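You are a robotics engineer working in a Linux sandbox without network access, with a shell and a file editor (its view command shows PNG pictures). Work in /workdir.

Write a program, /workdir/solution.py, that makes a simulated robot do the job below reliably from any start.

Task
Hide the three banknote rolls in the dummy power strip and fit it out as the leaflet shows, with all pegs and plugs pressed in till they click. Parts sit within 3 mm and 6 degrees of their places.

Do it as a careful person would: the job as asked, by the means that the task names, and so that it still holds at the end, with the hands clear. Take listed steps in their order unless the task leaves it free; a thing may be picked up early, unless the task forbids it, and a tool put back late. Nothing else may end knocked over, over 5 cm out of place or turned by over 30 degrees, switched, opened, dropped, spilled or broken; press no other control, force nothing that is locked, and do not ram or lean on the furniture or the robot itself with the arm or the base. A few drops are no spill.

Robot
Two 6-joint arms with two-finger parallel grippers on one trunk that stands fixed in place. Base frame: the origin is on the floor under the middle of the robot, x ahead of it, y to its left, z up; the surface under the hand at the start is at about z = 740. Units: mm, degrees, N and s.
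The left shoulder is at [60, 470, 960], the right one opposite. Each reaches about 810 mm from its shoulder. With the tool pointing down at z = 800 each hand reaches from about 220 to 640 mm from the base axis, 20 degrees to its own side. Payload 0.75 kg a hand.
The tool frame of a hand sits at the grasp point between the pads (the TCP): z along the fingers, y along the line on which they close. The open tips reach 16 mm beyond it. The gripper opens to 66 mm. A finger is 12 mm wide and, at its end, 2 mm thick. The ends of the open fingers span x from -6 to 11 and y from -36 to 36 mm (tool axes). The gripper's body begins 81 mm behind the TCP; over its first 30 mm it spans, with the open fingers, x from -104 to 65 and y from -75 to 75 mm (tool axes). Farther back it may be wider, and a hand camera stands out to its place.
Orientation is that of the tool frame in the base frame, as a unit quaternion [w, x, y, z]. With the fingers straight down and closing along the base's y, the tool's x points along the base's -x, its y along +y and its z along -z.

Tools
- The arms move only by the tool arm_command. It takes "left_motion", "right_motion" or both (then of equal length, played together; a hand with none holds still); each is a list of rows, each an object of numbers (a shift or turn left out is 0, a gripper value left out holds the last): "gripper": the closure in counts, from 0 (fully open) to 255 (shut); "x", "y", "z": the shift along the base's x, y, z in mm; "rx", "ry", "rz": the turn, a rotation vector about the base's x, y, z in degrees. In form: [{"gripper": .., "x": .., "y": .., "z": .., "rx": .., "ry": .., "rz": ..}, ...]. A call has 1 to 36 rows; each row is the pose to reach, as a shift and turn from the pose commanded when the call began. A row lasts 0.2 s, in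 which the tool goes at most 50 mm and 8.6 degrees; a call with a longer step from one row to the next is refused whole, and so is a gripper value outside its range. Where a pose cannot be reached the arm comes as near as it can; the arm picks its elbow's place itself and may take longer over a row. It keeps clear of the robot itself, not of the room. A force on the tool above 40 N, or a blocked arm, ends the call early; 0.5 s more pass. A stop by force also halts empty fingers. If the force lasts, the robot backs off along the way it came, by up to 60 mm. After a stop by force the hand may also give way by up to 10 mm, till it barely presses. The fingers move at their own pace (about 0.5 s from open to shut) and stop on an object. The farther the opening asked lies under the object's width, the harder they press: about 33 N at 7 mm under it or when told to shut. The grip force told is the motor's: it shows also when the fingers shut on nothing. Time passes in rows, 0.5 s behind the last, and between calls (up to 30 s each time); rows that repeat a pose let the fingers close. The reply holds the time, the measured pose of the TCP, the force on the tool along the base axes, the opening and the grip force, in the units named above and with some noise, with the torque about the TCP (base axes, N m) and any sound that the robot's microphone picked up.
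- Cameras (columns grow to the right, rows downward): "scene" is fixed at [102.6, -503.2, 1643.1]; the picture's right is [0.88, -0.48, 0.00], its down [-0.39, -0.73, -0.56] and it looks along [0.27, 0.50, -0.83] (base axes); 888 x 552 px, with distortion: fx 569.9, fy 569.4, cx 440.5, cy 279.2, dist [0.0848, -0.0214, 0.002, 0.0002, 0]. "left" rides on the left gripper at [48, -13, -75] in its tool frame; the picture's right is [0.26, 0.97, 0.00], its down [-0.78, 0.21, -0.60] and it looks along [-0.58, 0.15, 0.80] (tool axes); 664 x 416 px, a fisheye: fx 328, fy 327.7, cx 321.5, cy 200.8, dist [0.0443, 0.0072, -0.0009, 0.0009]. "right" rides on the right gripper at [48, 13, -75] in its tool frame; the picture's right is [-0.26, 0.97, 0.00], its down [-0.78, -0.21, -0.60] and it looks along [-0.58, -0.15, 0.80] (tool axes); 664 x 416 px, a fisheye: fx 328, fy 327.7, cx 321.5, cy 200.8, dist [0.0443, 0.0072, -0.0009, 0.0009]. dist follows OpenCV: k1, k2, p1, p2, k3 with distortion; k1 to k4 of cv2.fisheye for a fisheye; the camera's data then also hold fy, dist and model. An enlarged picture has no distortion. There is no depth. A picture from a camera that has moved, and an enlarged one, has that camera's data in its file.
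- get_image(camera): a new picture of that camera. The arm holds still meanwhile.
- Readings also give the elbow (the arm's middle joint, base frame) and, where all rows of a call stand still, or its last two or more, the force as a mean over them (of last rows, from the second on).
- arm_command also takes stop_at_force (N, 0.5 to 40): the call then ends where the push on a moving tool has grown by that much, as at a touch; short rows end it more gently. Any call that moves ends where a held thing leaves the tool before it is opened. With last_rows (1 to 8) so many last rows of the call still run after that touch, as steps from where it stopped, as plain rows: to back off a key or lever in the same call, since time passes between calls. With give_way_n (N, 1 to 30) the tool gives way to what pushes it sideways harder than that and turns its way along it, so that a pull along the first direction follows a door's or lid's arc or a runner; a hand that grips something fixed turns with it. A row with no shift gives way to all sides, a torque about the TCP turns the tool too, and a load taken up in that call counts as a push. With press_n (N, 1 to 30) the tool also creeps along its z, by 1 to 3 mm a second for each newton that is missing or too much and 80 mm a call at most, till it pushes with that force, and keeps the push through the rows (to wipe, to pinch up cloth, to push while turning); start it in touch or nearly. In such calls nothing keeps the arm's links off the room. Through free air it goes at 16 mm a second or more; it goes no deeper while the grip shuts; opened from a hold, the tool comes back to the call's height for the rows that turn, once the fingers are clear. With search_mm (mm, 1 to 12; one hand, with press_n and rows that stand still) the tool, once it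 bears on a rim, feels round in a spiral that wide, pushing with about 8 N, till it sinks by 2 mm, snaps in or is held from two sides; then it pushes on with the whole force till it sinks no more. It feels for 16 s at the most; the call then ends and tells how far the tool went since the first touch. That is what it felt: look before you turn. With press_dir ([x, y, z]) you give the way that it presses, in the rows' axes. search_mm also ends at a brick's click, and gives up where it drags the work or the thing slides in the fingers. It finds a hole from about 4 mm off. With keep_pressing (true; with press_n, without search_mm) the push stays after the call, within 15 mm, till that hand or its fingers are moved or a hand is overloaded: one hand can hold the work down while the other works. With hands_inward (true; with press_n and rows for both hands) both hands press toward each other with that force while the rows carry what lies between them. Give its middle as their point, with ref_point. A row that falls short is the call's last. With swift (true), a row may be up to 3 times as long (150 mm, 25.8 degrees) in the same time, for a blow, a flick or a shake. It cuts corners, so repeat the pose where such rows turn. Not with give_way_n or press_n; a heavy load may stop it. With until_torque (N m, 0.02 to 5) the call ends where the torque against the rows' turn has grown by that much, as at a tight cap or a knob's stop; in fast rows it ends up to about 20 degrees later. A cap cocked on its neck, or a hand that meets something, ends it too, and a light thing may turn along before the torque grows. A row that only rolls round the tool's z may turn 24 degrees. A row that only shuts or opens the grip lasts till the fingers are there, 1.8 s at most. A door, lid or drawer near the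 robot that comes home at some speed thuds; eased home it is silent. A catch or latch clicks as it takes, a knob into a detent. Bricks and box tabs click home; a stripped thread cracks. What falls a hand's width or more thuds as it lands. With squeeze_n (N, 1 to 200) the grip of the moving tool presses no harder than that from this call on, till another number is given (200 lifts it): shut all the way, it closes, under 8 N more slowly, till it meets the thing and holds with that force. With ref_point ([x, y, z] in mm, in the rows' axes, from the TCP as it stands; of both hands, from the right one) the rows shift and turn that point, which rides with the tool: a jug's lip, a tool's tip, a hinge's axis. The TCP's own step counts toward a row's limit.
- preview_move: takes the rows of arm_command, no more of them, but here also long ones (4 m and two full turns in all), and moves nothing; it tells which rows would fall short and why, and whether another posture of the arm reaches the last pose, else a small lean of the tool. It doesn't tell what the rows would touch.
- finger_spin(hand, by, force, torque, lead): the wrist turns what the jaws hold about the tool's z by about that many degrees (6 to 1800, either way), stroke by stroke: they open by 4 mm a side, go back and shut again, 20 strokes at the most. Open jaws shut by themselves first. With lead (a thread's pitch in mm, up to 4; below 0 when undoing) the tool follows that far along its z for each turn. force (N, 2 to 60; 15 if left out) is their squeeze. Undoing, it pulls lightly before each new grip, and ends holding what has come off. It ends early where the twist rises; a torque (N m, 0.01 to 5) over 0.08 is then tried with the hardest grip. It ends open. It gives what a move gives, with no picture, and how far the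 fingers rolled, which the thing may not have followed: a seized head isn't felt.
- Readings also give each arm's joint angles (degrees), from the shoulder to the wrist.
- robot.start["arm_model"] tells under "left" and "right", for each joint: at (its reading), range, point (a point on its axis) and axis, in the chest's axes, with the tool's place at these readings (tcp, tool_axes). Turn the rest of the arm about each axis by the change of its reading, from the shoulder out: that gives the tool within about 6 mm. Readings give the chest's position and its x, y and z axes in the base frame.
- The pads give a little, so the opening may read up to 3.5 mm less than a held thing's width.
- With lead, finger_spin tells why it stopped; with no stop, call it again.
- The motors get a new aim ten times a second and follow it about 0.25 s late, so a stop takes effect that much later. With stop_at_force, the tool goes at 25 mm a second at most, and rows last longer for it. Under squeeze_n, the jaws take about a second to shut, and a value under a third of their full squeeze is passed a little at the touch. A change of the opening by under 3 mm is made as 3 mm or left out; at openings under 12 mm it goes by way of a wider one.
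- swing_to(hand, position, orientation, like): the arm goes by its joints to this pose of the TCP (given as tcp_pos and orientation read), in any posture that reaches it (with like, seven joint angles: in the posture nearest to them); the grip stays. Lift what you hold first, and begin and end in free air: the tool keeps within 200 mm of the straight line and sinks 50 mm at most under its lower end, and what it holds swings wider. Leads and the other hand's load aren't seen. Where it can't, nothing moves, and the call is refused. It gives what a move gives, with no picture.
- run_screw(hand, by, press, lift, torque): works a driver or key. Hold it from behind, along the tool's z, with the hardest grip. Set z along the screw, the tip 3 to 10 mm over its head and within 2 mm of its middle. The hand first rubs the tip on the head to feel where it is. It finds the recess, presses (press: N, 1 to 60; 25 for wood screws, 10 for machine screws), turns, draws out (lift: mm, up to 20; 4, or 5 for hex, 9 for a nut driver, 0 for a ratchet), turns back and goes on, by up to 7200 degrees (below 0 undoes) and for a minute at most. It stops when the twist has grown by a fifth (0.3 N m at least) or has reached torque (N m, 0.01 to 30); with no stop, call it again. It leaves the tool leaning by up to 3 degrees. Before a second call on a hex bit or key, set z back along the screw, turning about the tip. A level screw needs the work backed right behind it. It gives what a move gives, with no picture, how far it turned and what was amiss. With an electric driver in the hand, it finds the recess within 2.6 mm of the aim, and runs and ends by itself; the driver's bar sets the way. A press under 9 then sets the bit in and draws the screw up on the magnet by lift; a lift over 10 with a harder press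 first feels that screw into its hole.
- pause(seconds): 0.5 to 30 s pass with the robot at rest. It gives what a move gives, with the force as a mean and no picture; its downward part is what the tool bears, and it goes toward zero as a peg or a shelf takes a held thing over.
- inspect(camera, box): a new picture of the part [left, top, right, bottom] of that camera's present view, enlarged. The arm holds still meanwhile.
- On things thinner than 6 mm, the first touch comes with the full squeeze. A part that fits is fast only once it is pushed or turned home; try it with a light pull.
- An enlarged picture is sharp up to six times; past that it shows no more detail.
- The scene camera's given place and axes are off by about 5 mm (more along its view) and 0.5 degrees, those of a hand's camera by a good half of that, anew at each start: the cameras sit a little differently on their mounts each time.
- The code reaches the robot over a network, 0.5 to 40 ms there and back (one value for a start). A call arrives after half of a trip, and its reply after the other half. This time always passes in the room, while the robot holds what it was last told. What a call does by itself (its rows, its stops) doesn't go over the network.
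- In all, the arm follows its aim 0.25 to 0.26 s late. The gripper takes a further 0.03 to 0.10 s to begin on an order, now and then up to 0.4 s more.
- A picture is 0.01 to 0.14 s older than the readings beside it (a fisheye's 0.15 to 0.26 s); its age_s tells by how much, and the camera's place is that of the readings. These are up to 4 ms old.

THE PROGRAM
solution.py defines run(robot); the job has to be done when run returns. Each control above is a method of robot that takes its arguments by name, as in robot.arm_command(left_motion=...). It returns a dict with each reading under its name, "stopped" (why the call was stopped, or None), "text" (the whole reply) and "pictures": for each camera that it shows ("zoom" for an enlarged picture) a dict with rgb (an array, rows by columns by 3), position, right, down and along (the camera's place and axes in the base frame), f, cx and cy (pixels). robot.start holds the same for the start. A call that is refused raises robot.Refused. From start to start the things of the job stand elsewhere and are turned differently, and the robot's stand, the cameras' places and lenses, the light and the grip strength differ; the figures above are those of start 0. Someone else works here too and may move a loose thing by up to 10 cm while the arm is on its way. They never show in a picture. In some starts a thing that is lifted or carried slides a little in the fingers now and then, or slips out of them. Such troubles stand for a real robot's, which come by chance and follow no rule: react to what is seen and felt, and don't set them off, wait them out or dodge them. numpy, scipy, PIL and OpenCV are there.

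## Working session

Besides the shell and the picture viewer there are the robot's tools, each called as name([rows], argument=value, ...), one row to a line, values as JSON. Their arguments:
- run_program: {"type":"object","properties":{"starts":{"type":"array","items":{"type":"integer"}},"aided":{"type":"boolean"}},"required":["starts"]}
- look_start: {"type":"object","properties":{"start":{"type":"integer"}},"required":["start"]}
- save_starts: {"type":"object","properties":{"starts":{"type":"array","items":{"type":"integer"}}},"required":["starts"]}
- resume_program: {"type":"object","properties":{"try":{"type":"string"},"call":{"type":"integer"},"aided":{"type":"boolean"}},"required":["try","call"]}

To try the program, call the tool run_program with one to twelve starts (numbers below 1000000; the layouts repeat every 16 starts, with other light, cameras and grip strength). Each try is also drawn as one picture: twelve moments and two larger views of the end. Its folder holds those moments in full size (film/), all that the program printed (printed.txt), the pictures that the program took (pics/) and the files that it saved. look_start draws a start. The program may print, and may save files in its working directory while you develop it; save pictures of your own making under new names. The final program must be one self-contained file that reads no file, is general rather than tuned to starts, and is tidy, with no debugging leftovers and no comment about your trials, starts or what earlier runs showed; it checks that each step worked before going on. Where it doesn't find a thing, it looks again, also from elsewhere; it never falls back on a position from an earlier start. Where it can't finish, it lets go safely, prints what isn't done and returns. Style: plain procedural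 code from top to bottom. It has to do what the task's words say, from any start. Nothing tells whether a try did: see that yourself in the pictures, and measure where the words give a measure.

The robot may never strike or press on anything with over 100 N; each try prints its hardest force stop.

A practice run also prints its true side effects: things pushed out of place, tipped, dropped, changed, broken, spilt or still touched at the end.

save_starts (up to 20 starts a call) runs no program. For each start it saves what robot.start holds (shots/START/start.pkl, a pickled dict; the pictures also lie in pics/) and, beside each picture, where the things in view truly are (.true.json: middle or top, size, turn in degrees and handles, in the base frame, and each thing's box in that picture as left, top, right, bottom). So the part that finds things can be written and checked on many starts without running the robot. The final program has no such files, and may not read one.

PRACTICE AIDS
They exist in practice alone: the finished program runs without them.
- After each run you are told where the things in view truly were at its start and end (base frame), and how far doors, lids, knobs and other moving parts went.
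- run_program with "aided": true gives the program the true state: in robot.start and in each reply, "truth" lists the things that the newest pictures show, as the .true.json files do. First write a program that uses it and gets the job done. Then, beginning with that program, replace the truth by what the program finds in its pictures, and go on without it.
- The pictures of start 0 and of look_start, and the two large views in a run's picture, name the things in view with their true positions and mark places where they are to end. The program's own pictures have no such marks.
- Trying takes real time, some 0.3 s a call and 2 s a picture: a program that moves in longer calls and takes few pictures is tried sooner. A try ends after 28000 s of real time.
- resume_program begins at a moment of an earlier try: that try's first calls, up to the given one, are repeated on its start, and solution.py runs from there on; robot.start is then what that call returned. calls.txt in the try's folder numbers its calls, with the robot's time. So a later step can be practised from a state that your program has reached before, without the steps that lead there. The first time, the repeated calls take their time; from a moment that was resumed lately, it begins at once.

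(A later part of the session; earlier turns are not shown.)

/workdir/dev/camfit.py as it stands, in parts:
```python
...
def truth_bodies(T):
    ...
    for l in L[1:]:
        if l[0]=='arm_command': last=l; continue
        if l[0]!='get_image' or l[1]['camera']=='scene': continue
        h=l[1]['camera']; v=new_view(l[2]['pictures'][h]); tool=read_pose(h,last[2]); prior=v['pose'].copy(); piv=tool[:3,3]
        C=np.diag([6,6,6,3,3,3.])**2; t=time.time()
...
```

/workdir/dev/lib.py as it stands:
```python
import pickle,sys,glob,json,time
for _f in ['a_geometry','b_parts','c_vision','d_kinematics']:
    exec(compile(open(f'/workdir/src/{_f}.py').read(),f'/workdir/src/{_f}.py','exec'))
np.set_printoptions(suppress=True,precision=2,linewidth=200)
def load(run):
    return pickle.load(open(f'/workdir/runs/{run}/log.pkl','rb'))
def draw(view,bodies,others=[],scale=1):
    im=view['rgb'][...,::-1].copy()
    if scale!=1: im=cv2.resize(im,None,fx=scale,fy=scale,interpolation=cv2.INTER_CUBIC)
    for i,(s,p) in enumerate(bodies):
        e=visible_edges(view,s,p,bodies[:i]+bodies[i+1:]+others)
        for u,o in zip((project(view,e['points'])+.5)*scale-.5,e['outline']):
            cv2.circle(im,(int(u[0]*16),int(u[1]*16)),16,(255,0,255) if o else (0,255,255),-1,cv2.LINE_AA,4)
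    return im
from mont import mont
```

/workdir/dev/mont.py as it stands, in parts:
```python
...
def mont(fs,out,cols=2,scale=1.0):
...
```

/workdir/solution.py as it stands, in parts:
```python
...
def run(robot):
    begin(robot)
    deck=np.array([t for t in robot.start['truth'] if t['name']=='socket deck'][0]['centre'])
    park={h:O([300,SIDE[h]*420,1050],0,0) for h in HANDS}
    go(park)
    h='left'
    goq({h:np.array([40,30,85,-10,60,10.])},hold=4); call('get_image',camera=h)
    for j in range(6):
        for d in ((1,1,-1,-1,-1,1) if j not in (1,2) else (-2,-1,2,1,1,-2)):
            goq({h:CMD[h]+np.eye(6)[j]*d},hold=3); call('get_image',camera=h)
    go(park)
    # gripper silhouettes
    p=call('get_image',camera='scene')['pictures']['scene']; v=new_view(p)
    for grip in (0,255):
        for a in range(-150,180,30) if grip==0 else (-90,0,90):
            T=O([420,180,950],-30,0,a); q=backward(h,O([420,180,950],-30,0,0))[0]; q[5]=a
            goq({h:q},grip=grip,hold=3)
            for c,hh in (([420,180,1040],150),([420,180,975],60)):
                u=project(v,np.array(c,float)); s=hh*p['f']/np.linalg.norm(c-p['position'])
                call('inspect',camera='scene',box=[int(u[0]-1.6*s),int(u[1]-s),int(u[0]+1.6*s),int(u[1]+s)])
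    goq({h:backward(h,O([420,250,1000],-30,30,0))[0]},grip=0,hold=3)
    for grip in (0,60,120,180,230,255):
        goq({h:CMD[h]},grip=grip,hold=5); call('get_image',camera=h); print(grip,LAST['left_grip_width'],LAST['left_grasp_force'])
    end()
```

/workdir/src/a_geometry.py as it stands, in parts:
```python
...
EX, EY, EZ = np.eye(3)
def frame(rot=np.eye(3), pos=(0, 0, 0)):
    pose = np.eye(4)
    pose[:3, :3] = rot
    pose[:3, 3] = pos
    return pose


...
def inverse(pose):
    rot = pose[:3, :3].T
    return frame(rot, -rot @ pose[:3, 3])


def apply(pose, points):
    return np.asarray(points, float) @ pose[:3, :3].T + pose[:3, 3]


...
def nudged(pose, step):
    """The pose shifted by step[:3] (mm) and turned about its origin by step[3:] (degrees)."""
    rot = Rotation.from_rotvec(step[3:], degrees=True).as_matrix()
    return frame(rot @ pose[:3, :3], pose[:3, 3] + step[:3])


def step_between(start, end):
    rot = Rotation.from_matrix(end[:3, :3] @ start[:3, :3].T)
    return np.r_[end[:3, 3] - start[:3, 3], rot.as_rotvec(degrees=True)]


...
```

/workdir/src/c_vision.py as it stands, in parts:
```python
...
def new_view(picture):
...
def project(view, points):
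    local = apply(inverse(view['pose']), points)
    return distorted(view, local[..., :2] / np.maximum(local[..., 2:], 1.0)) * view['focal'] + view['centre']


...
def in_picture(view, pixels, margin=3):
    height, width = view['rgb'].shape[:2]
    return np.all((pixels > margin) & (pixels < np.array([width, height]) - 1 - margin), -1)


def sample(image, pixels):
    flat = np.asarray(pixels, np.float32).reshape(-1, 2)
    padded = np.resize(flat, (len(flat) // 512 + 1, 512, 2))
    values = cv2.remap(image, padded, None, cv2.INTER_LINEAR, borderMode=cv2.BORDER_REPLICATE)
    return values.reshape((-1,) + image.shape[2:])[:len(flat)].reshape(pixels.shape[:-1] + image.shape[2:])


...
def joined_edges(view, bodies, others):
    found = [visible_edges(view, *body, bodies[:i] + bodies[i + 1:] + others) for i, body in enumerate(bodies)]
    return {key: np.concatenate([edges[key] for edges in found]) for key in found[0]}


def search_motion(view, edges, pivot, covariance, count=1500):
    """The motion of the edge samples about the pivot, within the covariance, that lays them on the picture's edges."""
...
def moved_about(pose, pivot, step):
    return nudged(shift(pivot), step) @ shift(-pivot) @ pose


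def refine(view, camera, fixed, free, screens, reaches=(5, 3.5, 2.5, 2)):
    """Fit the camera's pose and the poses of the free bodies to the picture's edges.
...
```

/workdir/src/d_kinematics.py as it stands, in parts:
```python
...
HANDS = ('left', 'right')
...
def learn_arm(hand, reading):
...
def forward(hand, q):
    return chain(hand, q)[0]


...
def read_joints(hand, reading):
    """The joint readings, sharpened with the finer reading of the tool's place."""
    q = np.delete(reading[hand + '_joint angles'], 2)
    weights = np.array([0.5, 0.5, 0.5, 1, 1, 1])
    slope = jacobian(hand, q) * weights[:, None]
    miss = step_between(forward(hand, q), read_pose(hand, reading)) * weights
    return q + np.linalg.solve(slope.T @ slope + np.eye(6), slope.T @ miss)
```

View /workdir/dev/v.png

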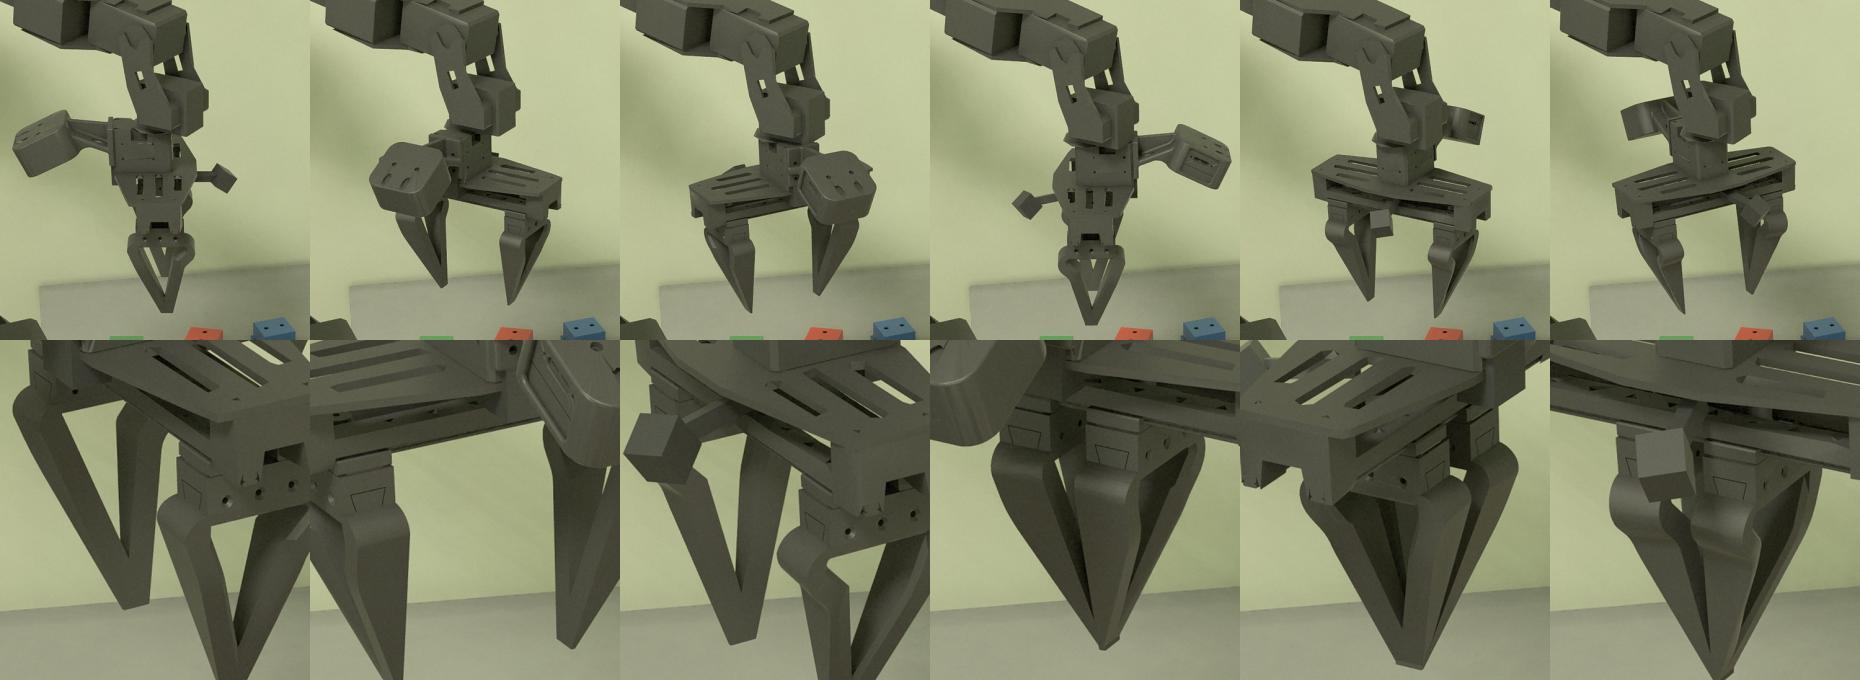

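```bash
cd /workdir/dev; cat > hull.py <<'EOF'
from camfit import *
from scipy.optimize import minimize
L=load('006_start4')
for h in HANDS: learn_arm(h,L[0][2])
B=truth_bodies(L[0][2]['truth'])
sv=new_view([l for l in L if l[0]=='get_image' and l[1]['camera']=='scene'][0][2]['pictures']['scene']); prior=sv['pose'].copy(); piv=prior[:3,3]
C=np.diag([5,5,5,.5,.5,.5])**2
s=search_motion(sv,joined_edges(sv,B,[]),piv,C); sv['pose']=inverse(moved_about(frame(),piv,s))@prior
print(refine(sv,(piv,prior,C),B,[],[],(4,3,2,2,2))[2],step_between(prior,sv['pose']))
V=[]
for l in L:
    if l[0]=='arm_command': last=l
    if l[0]=='inspect' and last[2]['left_grip_width']>60:
        v=new_view(l[2]['pictures']['zoom']); v['pose']=sv['pose']; v['q']=read_joints('left',last[2])
        g=v['rgb'].astype(float).mean(2); v['m']=np.clip((105-g)/30+.5,0,1).astype(np.float32); V.append(v)
dq=np.array([-.17,.03,-.57,.66,-.38,2.19])
def carve(P,x):
    occ=np.ones(len(P),np.float32)
    for v in V:
        T=nudged(forward('left',v['q']+dq),np.r_[x[:3],x[3],x[4],0]); u=project(v,apply(T,P))
        occ=np.minimum(occ,np.where(in_picture(v,u),sample(v['m'],u),1))
    return occ
def grid(xs,ys,zs): return np.stack(np.meshgrid(xs,ys,zs,indexing='ij'),-1)
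G=grid(np.arange(-36,36,1.5),np.r_[np.arange(-62,-24,1.5),np.arange(24,62,1.5)],np.arange(-45,22,3)).reshape(-1,3)
r=minimize(lambda x:-carve(G,np.r_[x[0],x[1],0,x[2],x[3]]).sum(),np.zeros(4),method='Nelder-Mead',options=dict(initial_simplex=np.vstack([np.zeros(4),np.diag([2,2,1,1.])]),maxfev=90))
x=np.r_[r.x[:2],0,r.x[2:]]; print(x,r.fun)
xs,ys,zs=np.arange(-125,80,1.),np.arange(-85,86,1.),np.arange(-190,24,1.)
occ=np.stack([carve(grid(xs,ys,[z]).reshape(-1,3),x).reshape(len(xs),len(ys)) for z in zs],-1)>.5
np.savez_compressed('hull.npz',occ=occ)
for z in list(range(20,-20,-3))+list(range(-20,-190,-10)):
    o=occ[:,:,list(zs).index(z)]; t='z%d'%z
    for nm,m in (('+',ys>15),('-',ys<-15),('mid',abs(ys)<=25)):
        a=o&m[None,:]
        if a.any(): t+=' %s x[%d %d] y[%d %d]'%(nm,xs[a.any(1)].min(),xs[a.any(1)].max(),ys[a.any(0)].min(),ys[a.any(0)].max())
    print(t)
ims=[cv2.resize((a*255).astype(np.uint8),None,fx=2,fy=2,interpolation=0) for a in (occ.any(1).T,occ.any(0).T,occ[:,:,:115].any(2))]
mont([cv2.cvtColor(i,cv2.COLOR_GRAY2BGR) for i in ims],'v.png',3)
EOF
time python3 hull.py
```

```text
[(2599, np.float64(0.8314736437091189))] [3.65 5.84 0.37 0.3  0.03 0.51]
[  9.95 131.49   0.   -27.12  -0.84] -25040.77734375
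z20 + x[-17 21] y[44 65] - x[-20 25] y[-65 -43]
z17 + x[-19 21] y[44 66] - x[-20 22] y[-65 -43]
z14 + x[-17 21] y[45 66] - x[-22 19] y[-65 -43]
z11 + x[-17 21] y[45 67] - x[-23 19] y[-66 -44]
z8 + x[-18 21] y[45 67] - x[-24 19] y[-66 -44]
z5 + x[-20 24] y[45 67] - x[-26 19] y[-66 -44]
z2 + x[-21 27] y[46 67] - x[-27 19] y[-66 -45]
z-1 + x[-22 29] y[46 68] - x[-26 21] y[-67 -45]
z-4 + x[-24 29] y[44 72] - x[-27 24] y[-70 -43]
z-7 + x[-25 29] y[45 73] - x[-28 26] y[-70 -28]
z-10 + x[-27 31] y[38 74] - x[-29 25] y[-70 -27] mid x[-12 21] y[-6 3]
z-13 + x[-28 30] y[16 81] - x[-33 28] y[-75 -16] mid x[-32 30] y[-25 25]
z-16 + x[-30 30] y[16 85] - x[-35 64] y[-85 -16] mid x[-34 65] y[-25 25]
z-19 + x[-32 55] y[16 85] - x[-36 65] y[-85 -16] mid x[-35 67] y[-25 25]
z-20 + x[-33 54] y[16 85] - x[-36 65] y[-85 -16] mid x[-35 66] y[-25 25]
z-30 + x[-42 46] y[16 83] - x[-44 64] y[-85 -16] mid x[-44 64] y[-25 25]
z-40 + x[-42 37] y[16 64] - x[-41 33] y[-65 -16] mid x[-44 37] y[-25 25]
z-50 + x[-43 33] y[16 37] - x[-45 24] y[-38 -16] mid x[-45 33] y[-25 25]
z-60 + x[-37 5] y[16 20] - x[0 6] y[-18 -16] mid x[-53 21] y[-18 20]
z-70 + x[-42 -12] y[16 17] mid x[-54 17] y[-15 17]
z-80 + x[-29 12] y[16 23] - x[-12 12] y[-20 -16] mid x[-32 20] y[-20 23]
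z-90 + x[-14 6] y[16 21] mid x[-14 15] y[-14 21]
z-100 + x[-17 11] y[16 21] - x[-5 5] y[-16 -16] mid x[-17 18] y[-16 21]
z-110 + x[-20 16] y[16 23] - x[-11 11] y[-19 -16] mid x[-20 20] y[-19 23]
z-120 + x[-21 18] y[16 24] - x[-11 5] y[-20 -16] mid x[-22 20] y[-20 24]
z-130 + x[-14 8] y[18 25] - x[-8 4] y[-22 -16] mid x[-22 22] y[-22 25]
z-140 + x[-23 20] y[16 28] - x[-17 17] y[-23 -16] mid x[-28 24] y[-23 25]
z-150 + x[-37 38] y[16 41] - x[-36 34] y[-39 -16] mid x[-40 40] y[-25 25]
z-160 + x[-37 37] y[16 40] - x[-35 40] y[-39 -16] mid x[-39 40] y[-25 25]
z-170 + x[-36 35] y[16 39] - x[-35 38] y[-38 -16] mid x[-39 39] y[-25 25]
z-180 + x[-25 25] y[16 31] - x[-20 24] y[-26 -16] mid x[-29 33] y[-25 25]
real	0m24.469s
user	0m24.100s
sys	0m0.308s
```

View /workdir/dev/v.png

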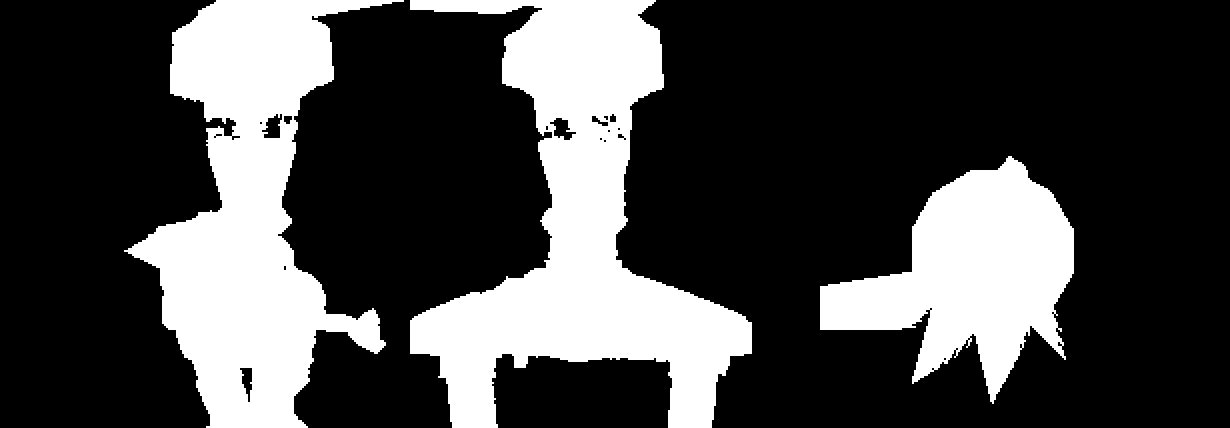

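```bash
cd /workdir/dev; python3 - <<'EOF'
s=open('hull.py').read()
a=s.index("r=minimize"); b=s.index("xs,ys,zs=np.arange(-125")
s=s[:a]+"""side=sv['pose'][:3,0]; fw=np.cross(EZ,side)
mk=lambda p:np.r_[side*p[0],fw[:2]*p[1]]
r=minimize(lambda p:-carve(G,mk(p)).sum(),np.zeros(2),method='Nelder-Mead',options=dict(initial_simplex=np.vstack([np.zeros(2),np.diag([1,.5])]),maxfev=40))
x=mk(r.x); print(x,r.fun)
"""+s[b:]
s=s.replace("range(-20,-190,-10)","range(-20,-170,-10)")
open('hull.py','w').write(s)
EOF
python3 hull.py
```

```text
[(2599, np.float64(0.8314736437091189))] [3.65 5.84 0.37 0.3  0.03 0.51]
[-3.36  0.61  0.01  0.06  0.34] -6066.02734375
z20
z17 + x[-2 9] y[33 35] - x[-1 8] y[-35 -33]
z14 + x[-3 9] y[33 37] - x[-2 9] y[-37 -33]
z11 + x[-4 10] y[33 39] - x[-4 10] y[-39 -34]
z8 + x[-6 11] y[33 40] - x[-5 11] y[-40 -34]
z5 + x[-7 11] y[33 42] - x[-6 12] y[-42 -34]
z2 + x[-8 12] y[34 43] - x[-7 12] y[-43 -32]
z-1 + x[-9 13] y[34 45] - x[-8 13] y[-45 -32]
z-4 + x[-11 13] y[33 46] - x[-10 14] y[-47 -34] mid x[-6 -1] y[9 15]
z-7 + x[-11 14] y[35 48] - x[-12 14] y[-48 -34]
z-10 + x[-13 15] y[35 50] - x[-13 15] y[-50 -35]
z-13 + x[-15 16] y[35 51] - x[-14 16] y[-52 -36]
z-16 + x[-16 17] y[36 51] - x[-16 17] y[-53 -36]
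z-19 + x[-18 18] y[36 52] - x[-17 17] y[-55 -36]
z-20 + x[-18 19] y[36 53] - x[-17 18] y[-55 -36]
z-30 + x[-20 21] y[38 57] - x[-21 19] y[-59 -38]
z-40 + x[-24 27] y[39 59] - x[-24 26] y[-60 -39]
z-50 + x[-26 27] y[40 60] - x[-26 27] y[-60 -39]
z-60 + x[-23 23] y[39 60] - x[-23 23] y[-60 -38]
z-70 + x[-18 19] y[16 74] - x[-21 52] y[-72 -16] mid x[-12 56] y[-25 25]
z-80 + x[-30 26] y[16 75] - x[-28 62] y[-75 -16] mid x[-33 64] y[-25 25]
z-90 + x[-37 31] y[16 75] - x[-37 50] y[-75 -16] mid x[-38 51] y[-25 25]
z-100 + x[-106 20] y[16 64] - x[-106 24] y[-68 -16] mid x[-110 24] y[-25 25]
z-110 + x[-110 -28] y[16 24] - x[-110 6] y[-32 -16] mid x[-114 18] y[-25 24]
z-120 + x[-104 -32] y[16 26] - x[-106 -30] y[-36 -16] mid x[-106 16] y[-25 25]
z-130 + x[-83 11] y[16 24] - x[-83 10] y[-26 -16] mid x[-84 19] y[-25 24]
z-140 + x[-32 8] y[16 22] - x[-6 4] y[-17 -16] mid x[-32 17] y[-17 22]
z-150 + x[-18 12] y[16 23] - x[-12 12] y[-20 -16] mid x[-20 20] y[-20 23]
z-160 + x[-21 17] y[16 24] - x[-17 16] y[-23 -16] mid x[-23 23] y[-23 24]
```

View /workdir/dev/v.png

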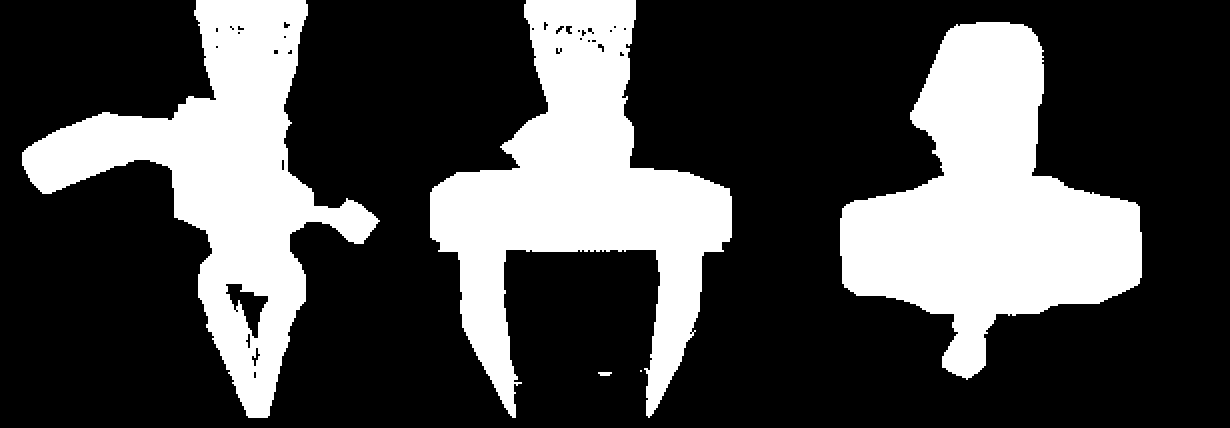

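```bash
cd /workdir; ls -la . src dev runs; wc -l src/*.py; cat src/a_geometry.py
```

```text
.:
total 60
drwxr-xr-x  8 agent agent  4096 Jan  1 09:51 .
drwxr-xr-x 22 root  root   4096 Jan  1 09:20 ..
drwxr-xr-x  2 agent agent  4096 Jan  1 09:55 dev
drwxr-xr-x  2 agent agent  4096 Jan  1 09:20 pics
drwxr-xr-x 12 agent agent  4096 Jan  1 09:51 runs
drwxr-xr-x 18 agent agent  4096 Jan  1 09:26 shots
-rw-r--r--  1 agent agent 26488 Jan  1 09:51 solution.py
drwxr-xr-x  2 agent agent  4096 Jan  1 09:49 src
drwxr-xr-x  3 agent agent  4096 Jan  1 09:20 start0

dev:
total 15772
drwxr-xr-x 2 agent agent    4096 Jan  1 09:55 .
drwxr-xr-x 8 agent agent    4096 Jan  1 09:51 ..
-rw-r--r-- 1 agent agent    1879 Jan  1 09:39 P.json
-rw-r--r-- 1 agent agent    2402 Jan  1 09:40 P2.json
-rw-r--r-- 1 agent agent 2046279 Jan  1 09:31 a.png
-rw-r--r-- 1 agent agent 2951770 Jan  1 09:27 b.png
-rw-r--r-- 1 agent agent    1702 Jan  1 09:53 camfit.py
-rw-r--r-- 1 agent agent  114072 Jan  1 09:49 camfit_005_start0.pkl
-rw-r--r-- 1 agent agent  114072 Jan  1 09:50 camfit_005_start14.pkl
-rw-r--r-- 1 agent agent  114072 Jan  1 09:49 camfit_005_start9.pkl
-rw-r--r-- 1 agent agent   53358 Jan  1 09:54 camfit_006_start4.pkl
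-rw-r--r-- 1 agent agent     762 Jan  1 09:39 cams.pkl
-rw-r--r-- 1 agent agent    1395 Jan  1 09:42 exp_head.py
-rw-r--r-- 1 agent agent    2168 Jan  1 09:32 harness.py
-rw-r--r-- 1 agent agent   60478 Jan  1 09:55 hull.npz
-rw-r--r-- 1 agent agent    2325 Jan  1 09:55 hull.py
-rw-r--r-- 1 agent agent     973 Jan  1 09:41 kin1.py
-rw-r--r-- 1 agent agent     517 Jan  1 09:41 kin2.py
-rw-r--r-- 1 agent agent     815 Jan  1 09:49 lib.py
-rw-r--r-- 1 agent agent 2865232 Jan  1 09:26 m0.png
-rw-r--r-- 1 agent agent 2658171 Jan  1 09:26 m1.png
-rw-r--r-- 1 agent agent 2605124 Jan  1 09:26 m2.png
-rw-r--r-- 1 agent agent 2461622 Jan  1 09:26 m3.png
-rw-r--r-- 1 agent agent    3729 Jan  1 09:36 measure1.py
-rw-r--r-- 1 agent agent    3583 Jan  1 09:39 measure2.py
-rw-r--r-- 1 agent agent     745 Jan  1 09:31 mont.py
-rw-r--r-- 1 agent agent    1041 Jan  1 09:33 ortho.py
-rw-r--r-- 1 agent agent    4516 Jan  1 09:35 params.py
-rw-r--r-- 1 agent agent     426 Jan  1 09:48 t.py
-rw-r--r-- 1 agent agent   11338 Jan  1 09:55 v.png

runs:
total 48
drwxr-xr-x 12 agent agent 4096 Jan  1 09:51 .
drwxr-xr-x  8 agent agent 4096 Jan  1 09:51 ..
drwxr-xr-x  4 agent agent 4096 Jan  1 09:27 002_start10
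drwxr-xr-x  4 agent agent 4096 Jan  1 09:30 003_start15
drwxr-xr-x  4 agent agent 4096 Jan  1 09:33 004_start14
drwxr-xr-x  4 agent agent 4096 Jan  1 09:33 004_start2
drwxr-xr-x  4 agent agent 4096 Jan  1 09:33 004_start7
drwxr-xr-x  4 agent agent 4096 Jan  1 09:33 004_start9
drwxr-xr-x  4 agent agent 4096 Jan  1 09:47 005_start0
drwxr-xr-x  4 agent agent 4096 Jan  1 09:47 005_start14
drwxr-xr-x  4 agent agent 4096 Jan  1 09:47 005_start9
drwxr-xr-x  4 agent agent 4096 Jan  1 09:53 006_start4

src:
total 44
drwxr-xr-x 2 agent agent  4096 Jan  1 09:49 .
drwxr-xr-x 8 agent agent  4096 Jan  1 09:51 ..
-rw-r--r-- 1 agent agent  6130 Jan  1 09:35 a_geometry.py
-rw-r--r-- 1 agent agent  6163 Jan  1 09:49 b_parts.py
-rw-r--r-- 1 agent agent 13608 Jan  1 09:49 c_vision.py
-rw-r--r-- 1 agent agent  4035 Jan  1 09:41 d_kinematics.py
  146 src/a_geometry.py
  140 src/b_parts.py
  250 src/c_vision.py
   84 src/d_kinematics.py
  620 total
import cv2
import numpy as np
from scipy.spatial.transform import Rotation

# ---------------------------------------------------------------- frames

EX, EY, EZ = np.eye(3)


def frame(rot=np.eye(3), pos=(0, 0, 0)):
    pose = np.eye(4)
    pose[:3, :3] = rot
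    pose[:3, 3] = pos
    return pose


def shift(*pos):
    return frame(pos=np.hstack(pos))


def turn(axis, degrees):
    return frame(Rotation.from_rotvec(np.radians(degrees) * np.asarray(axis, float)).as_matrix())


def inverse(pose):
    rot = pose[:3, :3].T
    return frame(rot, -rot @ pose[:3, 3])


def apply(pose, points):
    return np.asarray(points, float) @ pose[:3, :3].T + pose[:3, 3]


def unit(vectors):
    return vectors / np.maximum(np.linalg.norm(vectors, axis=-1, keepdims=True), 1e-9)


def nudged(pose, step):
    """The pose shifted by step[:3] (mm) and turned about its origin by step[3:] (degrees)."""
    rot = Rotation.from_rotvec(step[3:], degrees=True).as_matrix()
    return frame(rot @ pose[:3, :3], pose[:3, 3] + step[:3])


def step_between(start, end):
    rot = Rotation.from_matrix(end[:3, :3] @ start[:3, :3].T)
    return np.r_[end[:3, 3] - start[:3, 3], rot.as_rotvec(degrees=True)]


def distance(a, b):
    """How far two poses are apart, in mm and in degrees."""
    step = step_between(a, b)
    return np.linalg.norm(step[:3]), np.linalg.norm(step[3:])


# ---------------------------------------------------------------- shapes
# A shape has solids (boxes and upright cylinders), which hide and collide, and
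# samples of its edges, of its turned outlines and of its coloured faces.

COLOURS = ['none', 'board', 'wood', 'white', 'grey', 'black', 'red', 'yellow', 'green', 'blue',
           'note', 'pink', 'teal', 'purple', 'steel', 'table']


def new_shape():
    return {'solids': [], 'edges': [], 'outlines': [], 'faces': []}


def spread(length, pitch):
    count = max(1, int(length / pitch + 0.4321))
    return (np.arange(count) + 0.5) / count


def add_edge(shape, start, end, normal_a, normal_b, colour, radius=0.0, pitch=2.5):
    start, end = np.array(start, float), np.array(end, float)
    for t in spread(np.linalg.norm(end - start), pitch):
        shape['edges'].append(np.r_[start + t * (end - start), unit(end - start), normal_a, normal_b,
                                    radius, COLOURS.index(colour)])


def add_solid(shape, low, high, is_round=False):
    low, high = np.array(low, float), np.array(high, float)
    shape['solids'].append(np.r_[(low + high) / 2, (high - low) / 2, is_round])


def add_patch(shape, low, high, normal, colour, pitch=4.0):
    low, high = np.array(low, float), np.array(high, float)
    grid = np.meshgrid(*[a + (b - a) * spread(b - a, pitch) for a, b in zip(low, high)])
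    for point in np.stack(grid, -1).reshape(-1, 3):
        shape['faces'].append(np.r_[point, normal, COLOURS.index(colour)])


def add_box(shape, low, high, colour, radius=0.0, pitch=2.5, solid=True, without=()):
    """A box with rounded edges; `without` lists the z sides (-1, 1) whose edges do not show."""
    low, high = np.array(low, float), np.array(high, float)
    middle, half, axes = (low + high) / 2, (high - low) / 2 - radius, np.eye(3)
    if solid:
        add_solid(shape, low + 0.3 * radius, high - 0.3 * radius)
    for along in range(3):
        for sign_a in (-1, 1):
            for sign_b in (-1, 1):
                a, b = sign_a * axes[(along + 1) % 3], sign_b * axes[(along + 2) % 3]
                if a[2] + b[2] not in without:
                    centre, reach = middle + (a + b) * half, axes[along] * half
                    add_edge(shape, centre - reach, centre + reach, a, b, colour, radius, pitch)
            normal = sign_a * axes[along]
            if solid and normal[2] not in without:
                centre, reach = middle + normal * (half + radius), (1 - axes[along]) * half
                add_patch(shape, centre - reach, centre + reach, normal, colour, 2 * pitch)


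def add_opening(shape, x, y, half_x, half_y, z, colour, up=1, pitch=3.0):
    """The rim of a rectangular pocket in a level face."""
    for side in (-1, 1):
        add_edge(shape, (x + side * half_x, y - half_y, z), (x + side * half_x, y + half_y, z),
                 up * EZ, -side * EX, colour, 0, pitch)
        add_edge(shape, (x - half_x, y + side * half_y, z), (x + half_x, y + side * half_y, z),
                 up * EZ, -side * EY, colour, 0, pitch)


def add_ring(shape, x, y, z, radius, colour, up=1, outward=0, pitch=2.0):
    """A level circle: a hole's rim (outward 0), a cylinder's rim, or a band on one (up 0)."""
    for angle in 2 * np.pi * spread(2 * np.pi * radius, pitch):
        radial = np.array([np.cos(angle), np.sin(angle), 0])
        normal_a = up * EZ if up else radial
        shape['edges'].append(np.r_[np.array([x, y, z]) + radius * radial, np.cross(EZ, radial), normal_a,
                                    radial if outward else normal_a, 0, COLOURS.index(colour)])


def add_turned(shape, x, y, profile, colour, pitch=2.0):
    """A surface of revolution about an upright axis, from (z, radius) pairs going upward."""
    for (z0, r0), (z1, r1) in zip(profile, profile[1:]):
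        length = np.hypot(z1 - z0, r1 - r0)
        out, up = (z1 - z0) / length, (r0 - r1) / length
        add_solid(shape, (x - min(r0, r1), y - min(r0, r1), z0), (x + min(r0, r1), y + min(r0, r1), z1), True)
        for t in spread(length, pitch):
            shape['outlines'].append([x, y, z0 + t * (z1 - z0), r0 + t * (r1 - r0), out, up, COLOURS.index(colour)])
        for t in spread(length, 2 * pitch):
            radius = r0 + t * (r1 - r0)
            for angle in 2 * np.pi * spread(max(2 * np.pi * radius, 16 * pitch), 2 * pitch):
                c, s = np.cos(angle), np.sin(angle)
                shape['faces'].append([x + radius * c, y + radius * s, z0 + t * (z1 - z0),
                                       out * c, out * s, up, COLOURS.index(colour)])


def finished(shape):
    widths = {'solids': 7, 'edges': 14, 'outlines': 7, 'faces': 7}
    return {key: np.array(shape[key], float).reshape(-1, width) for key, width in widths.items()}
```

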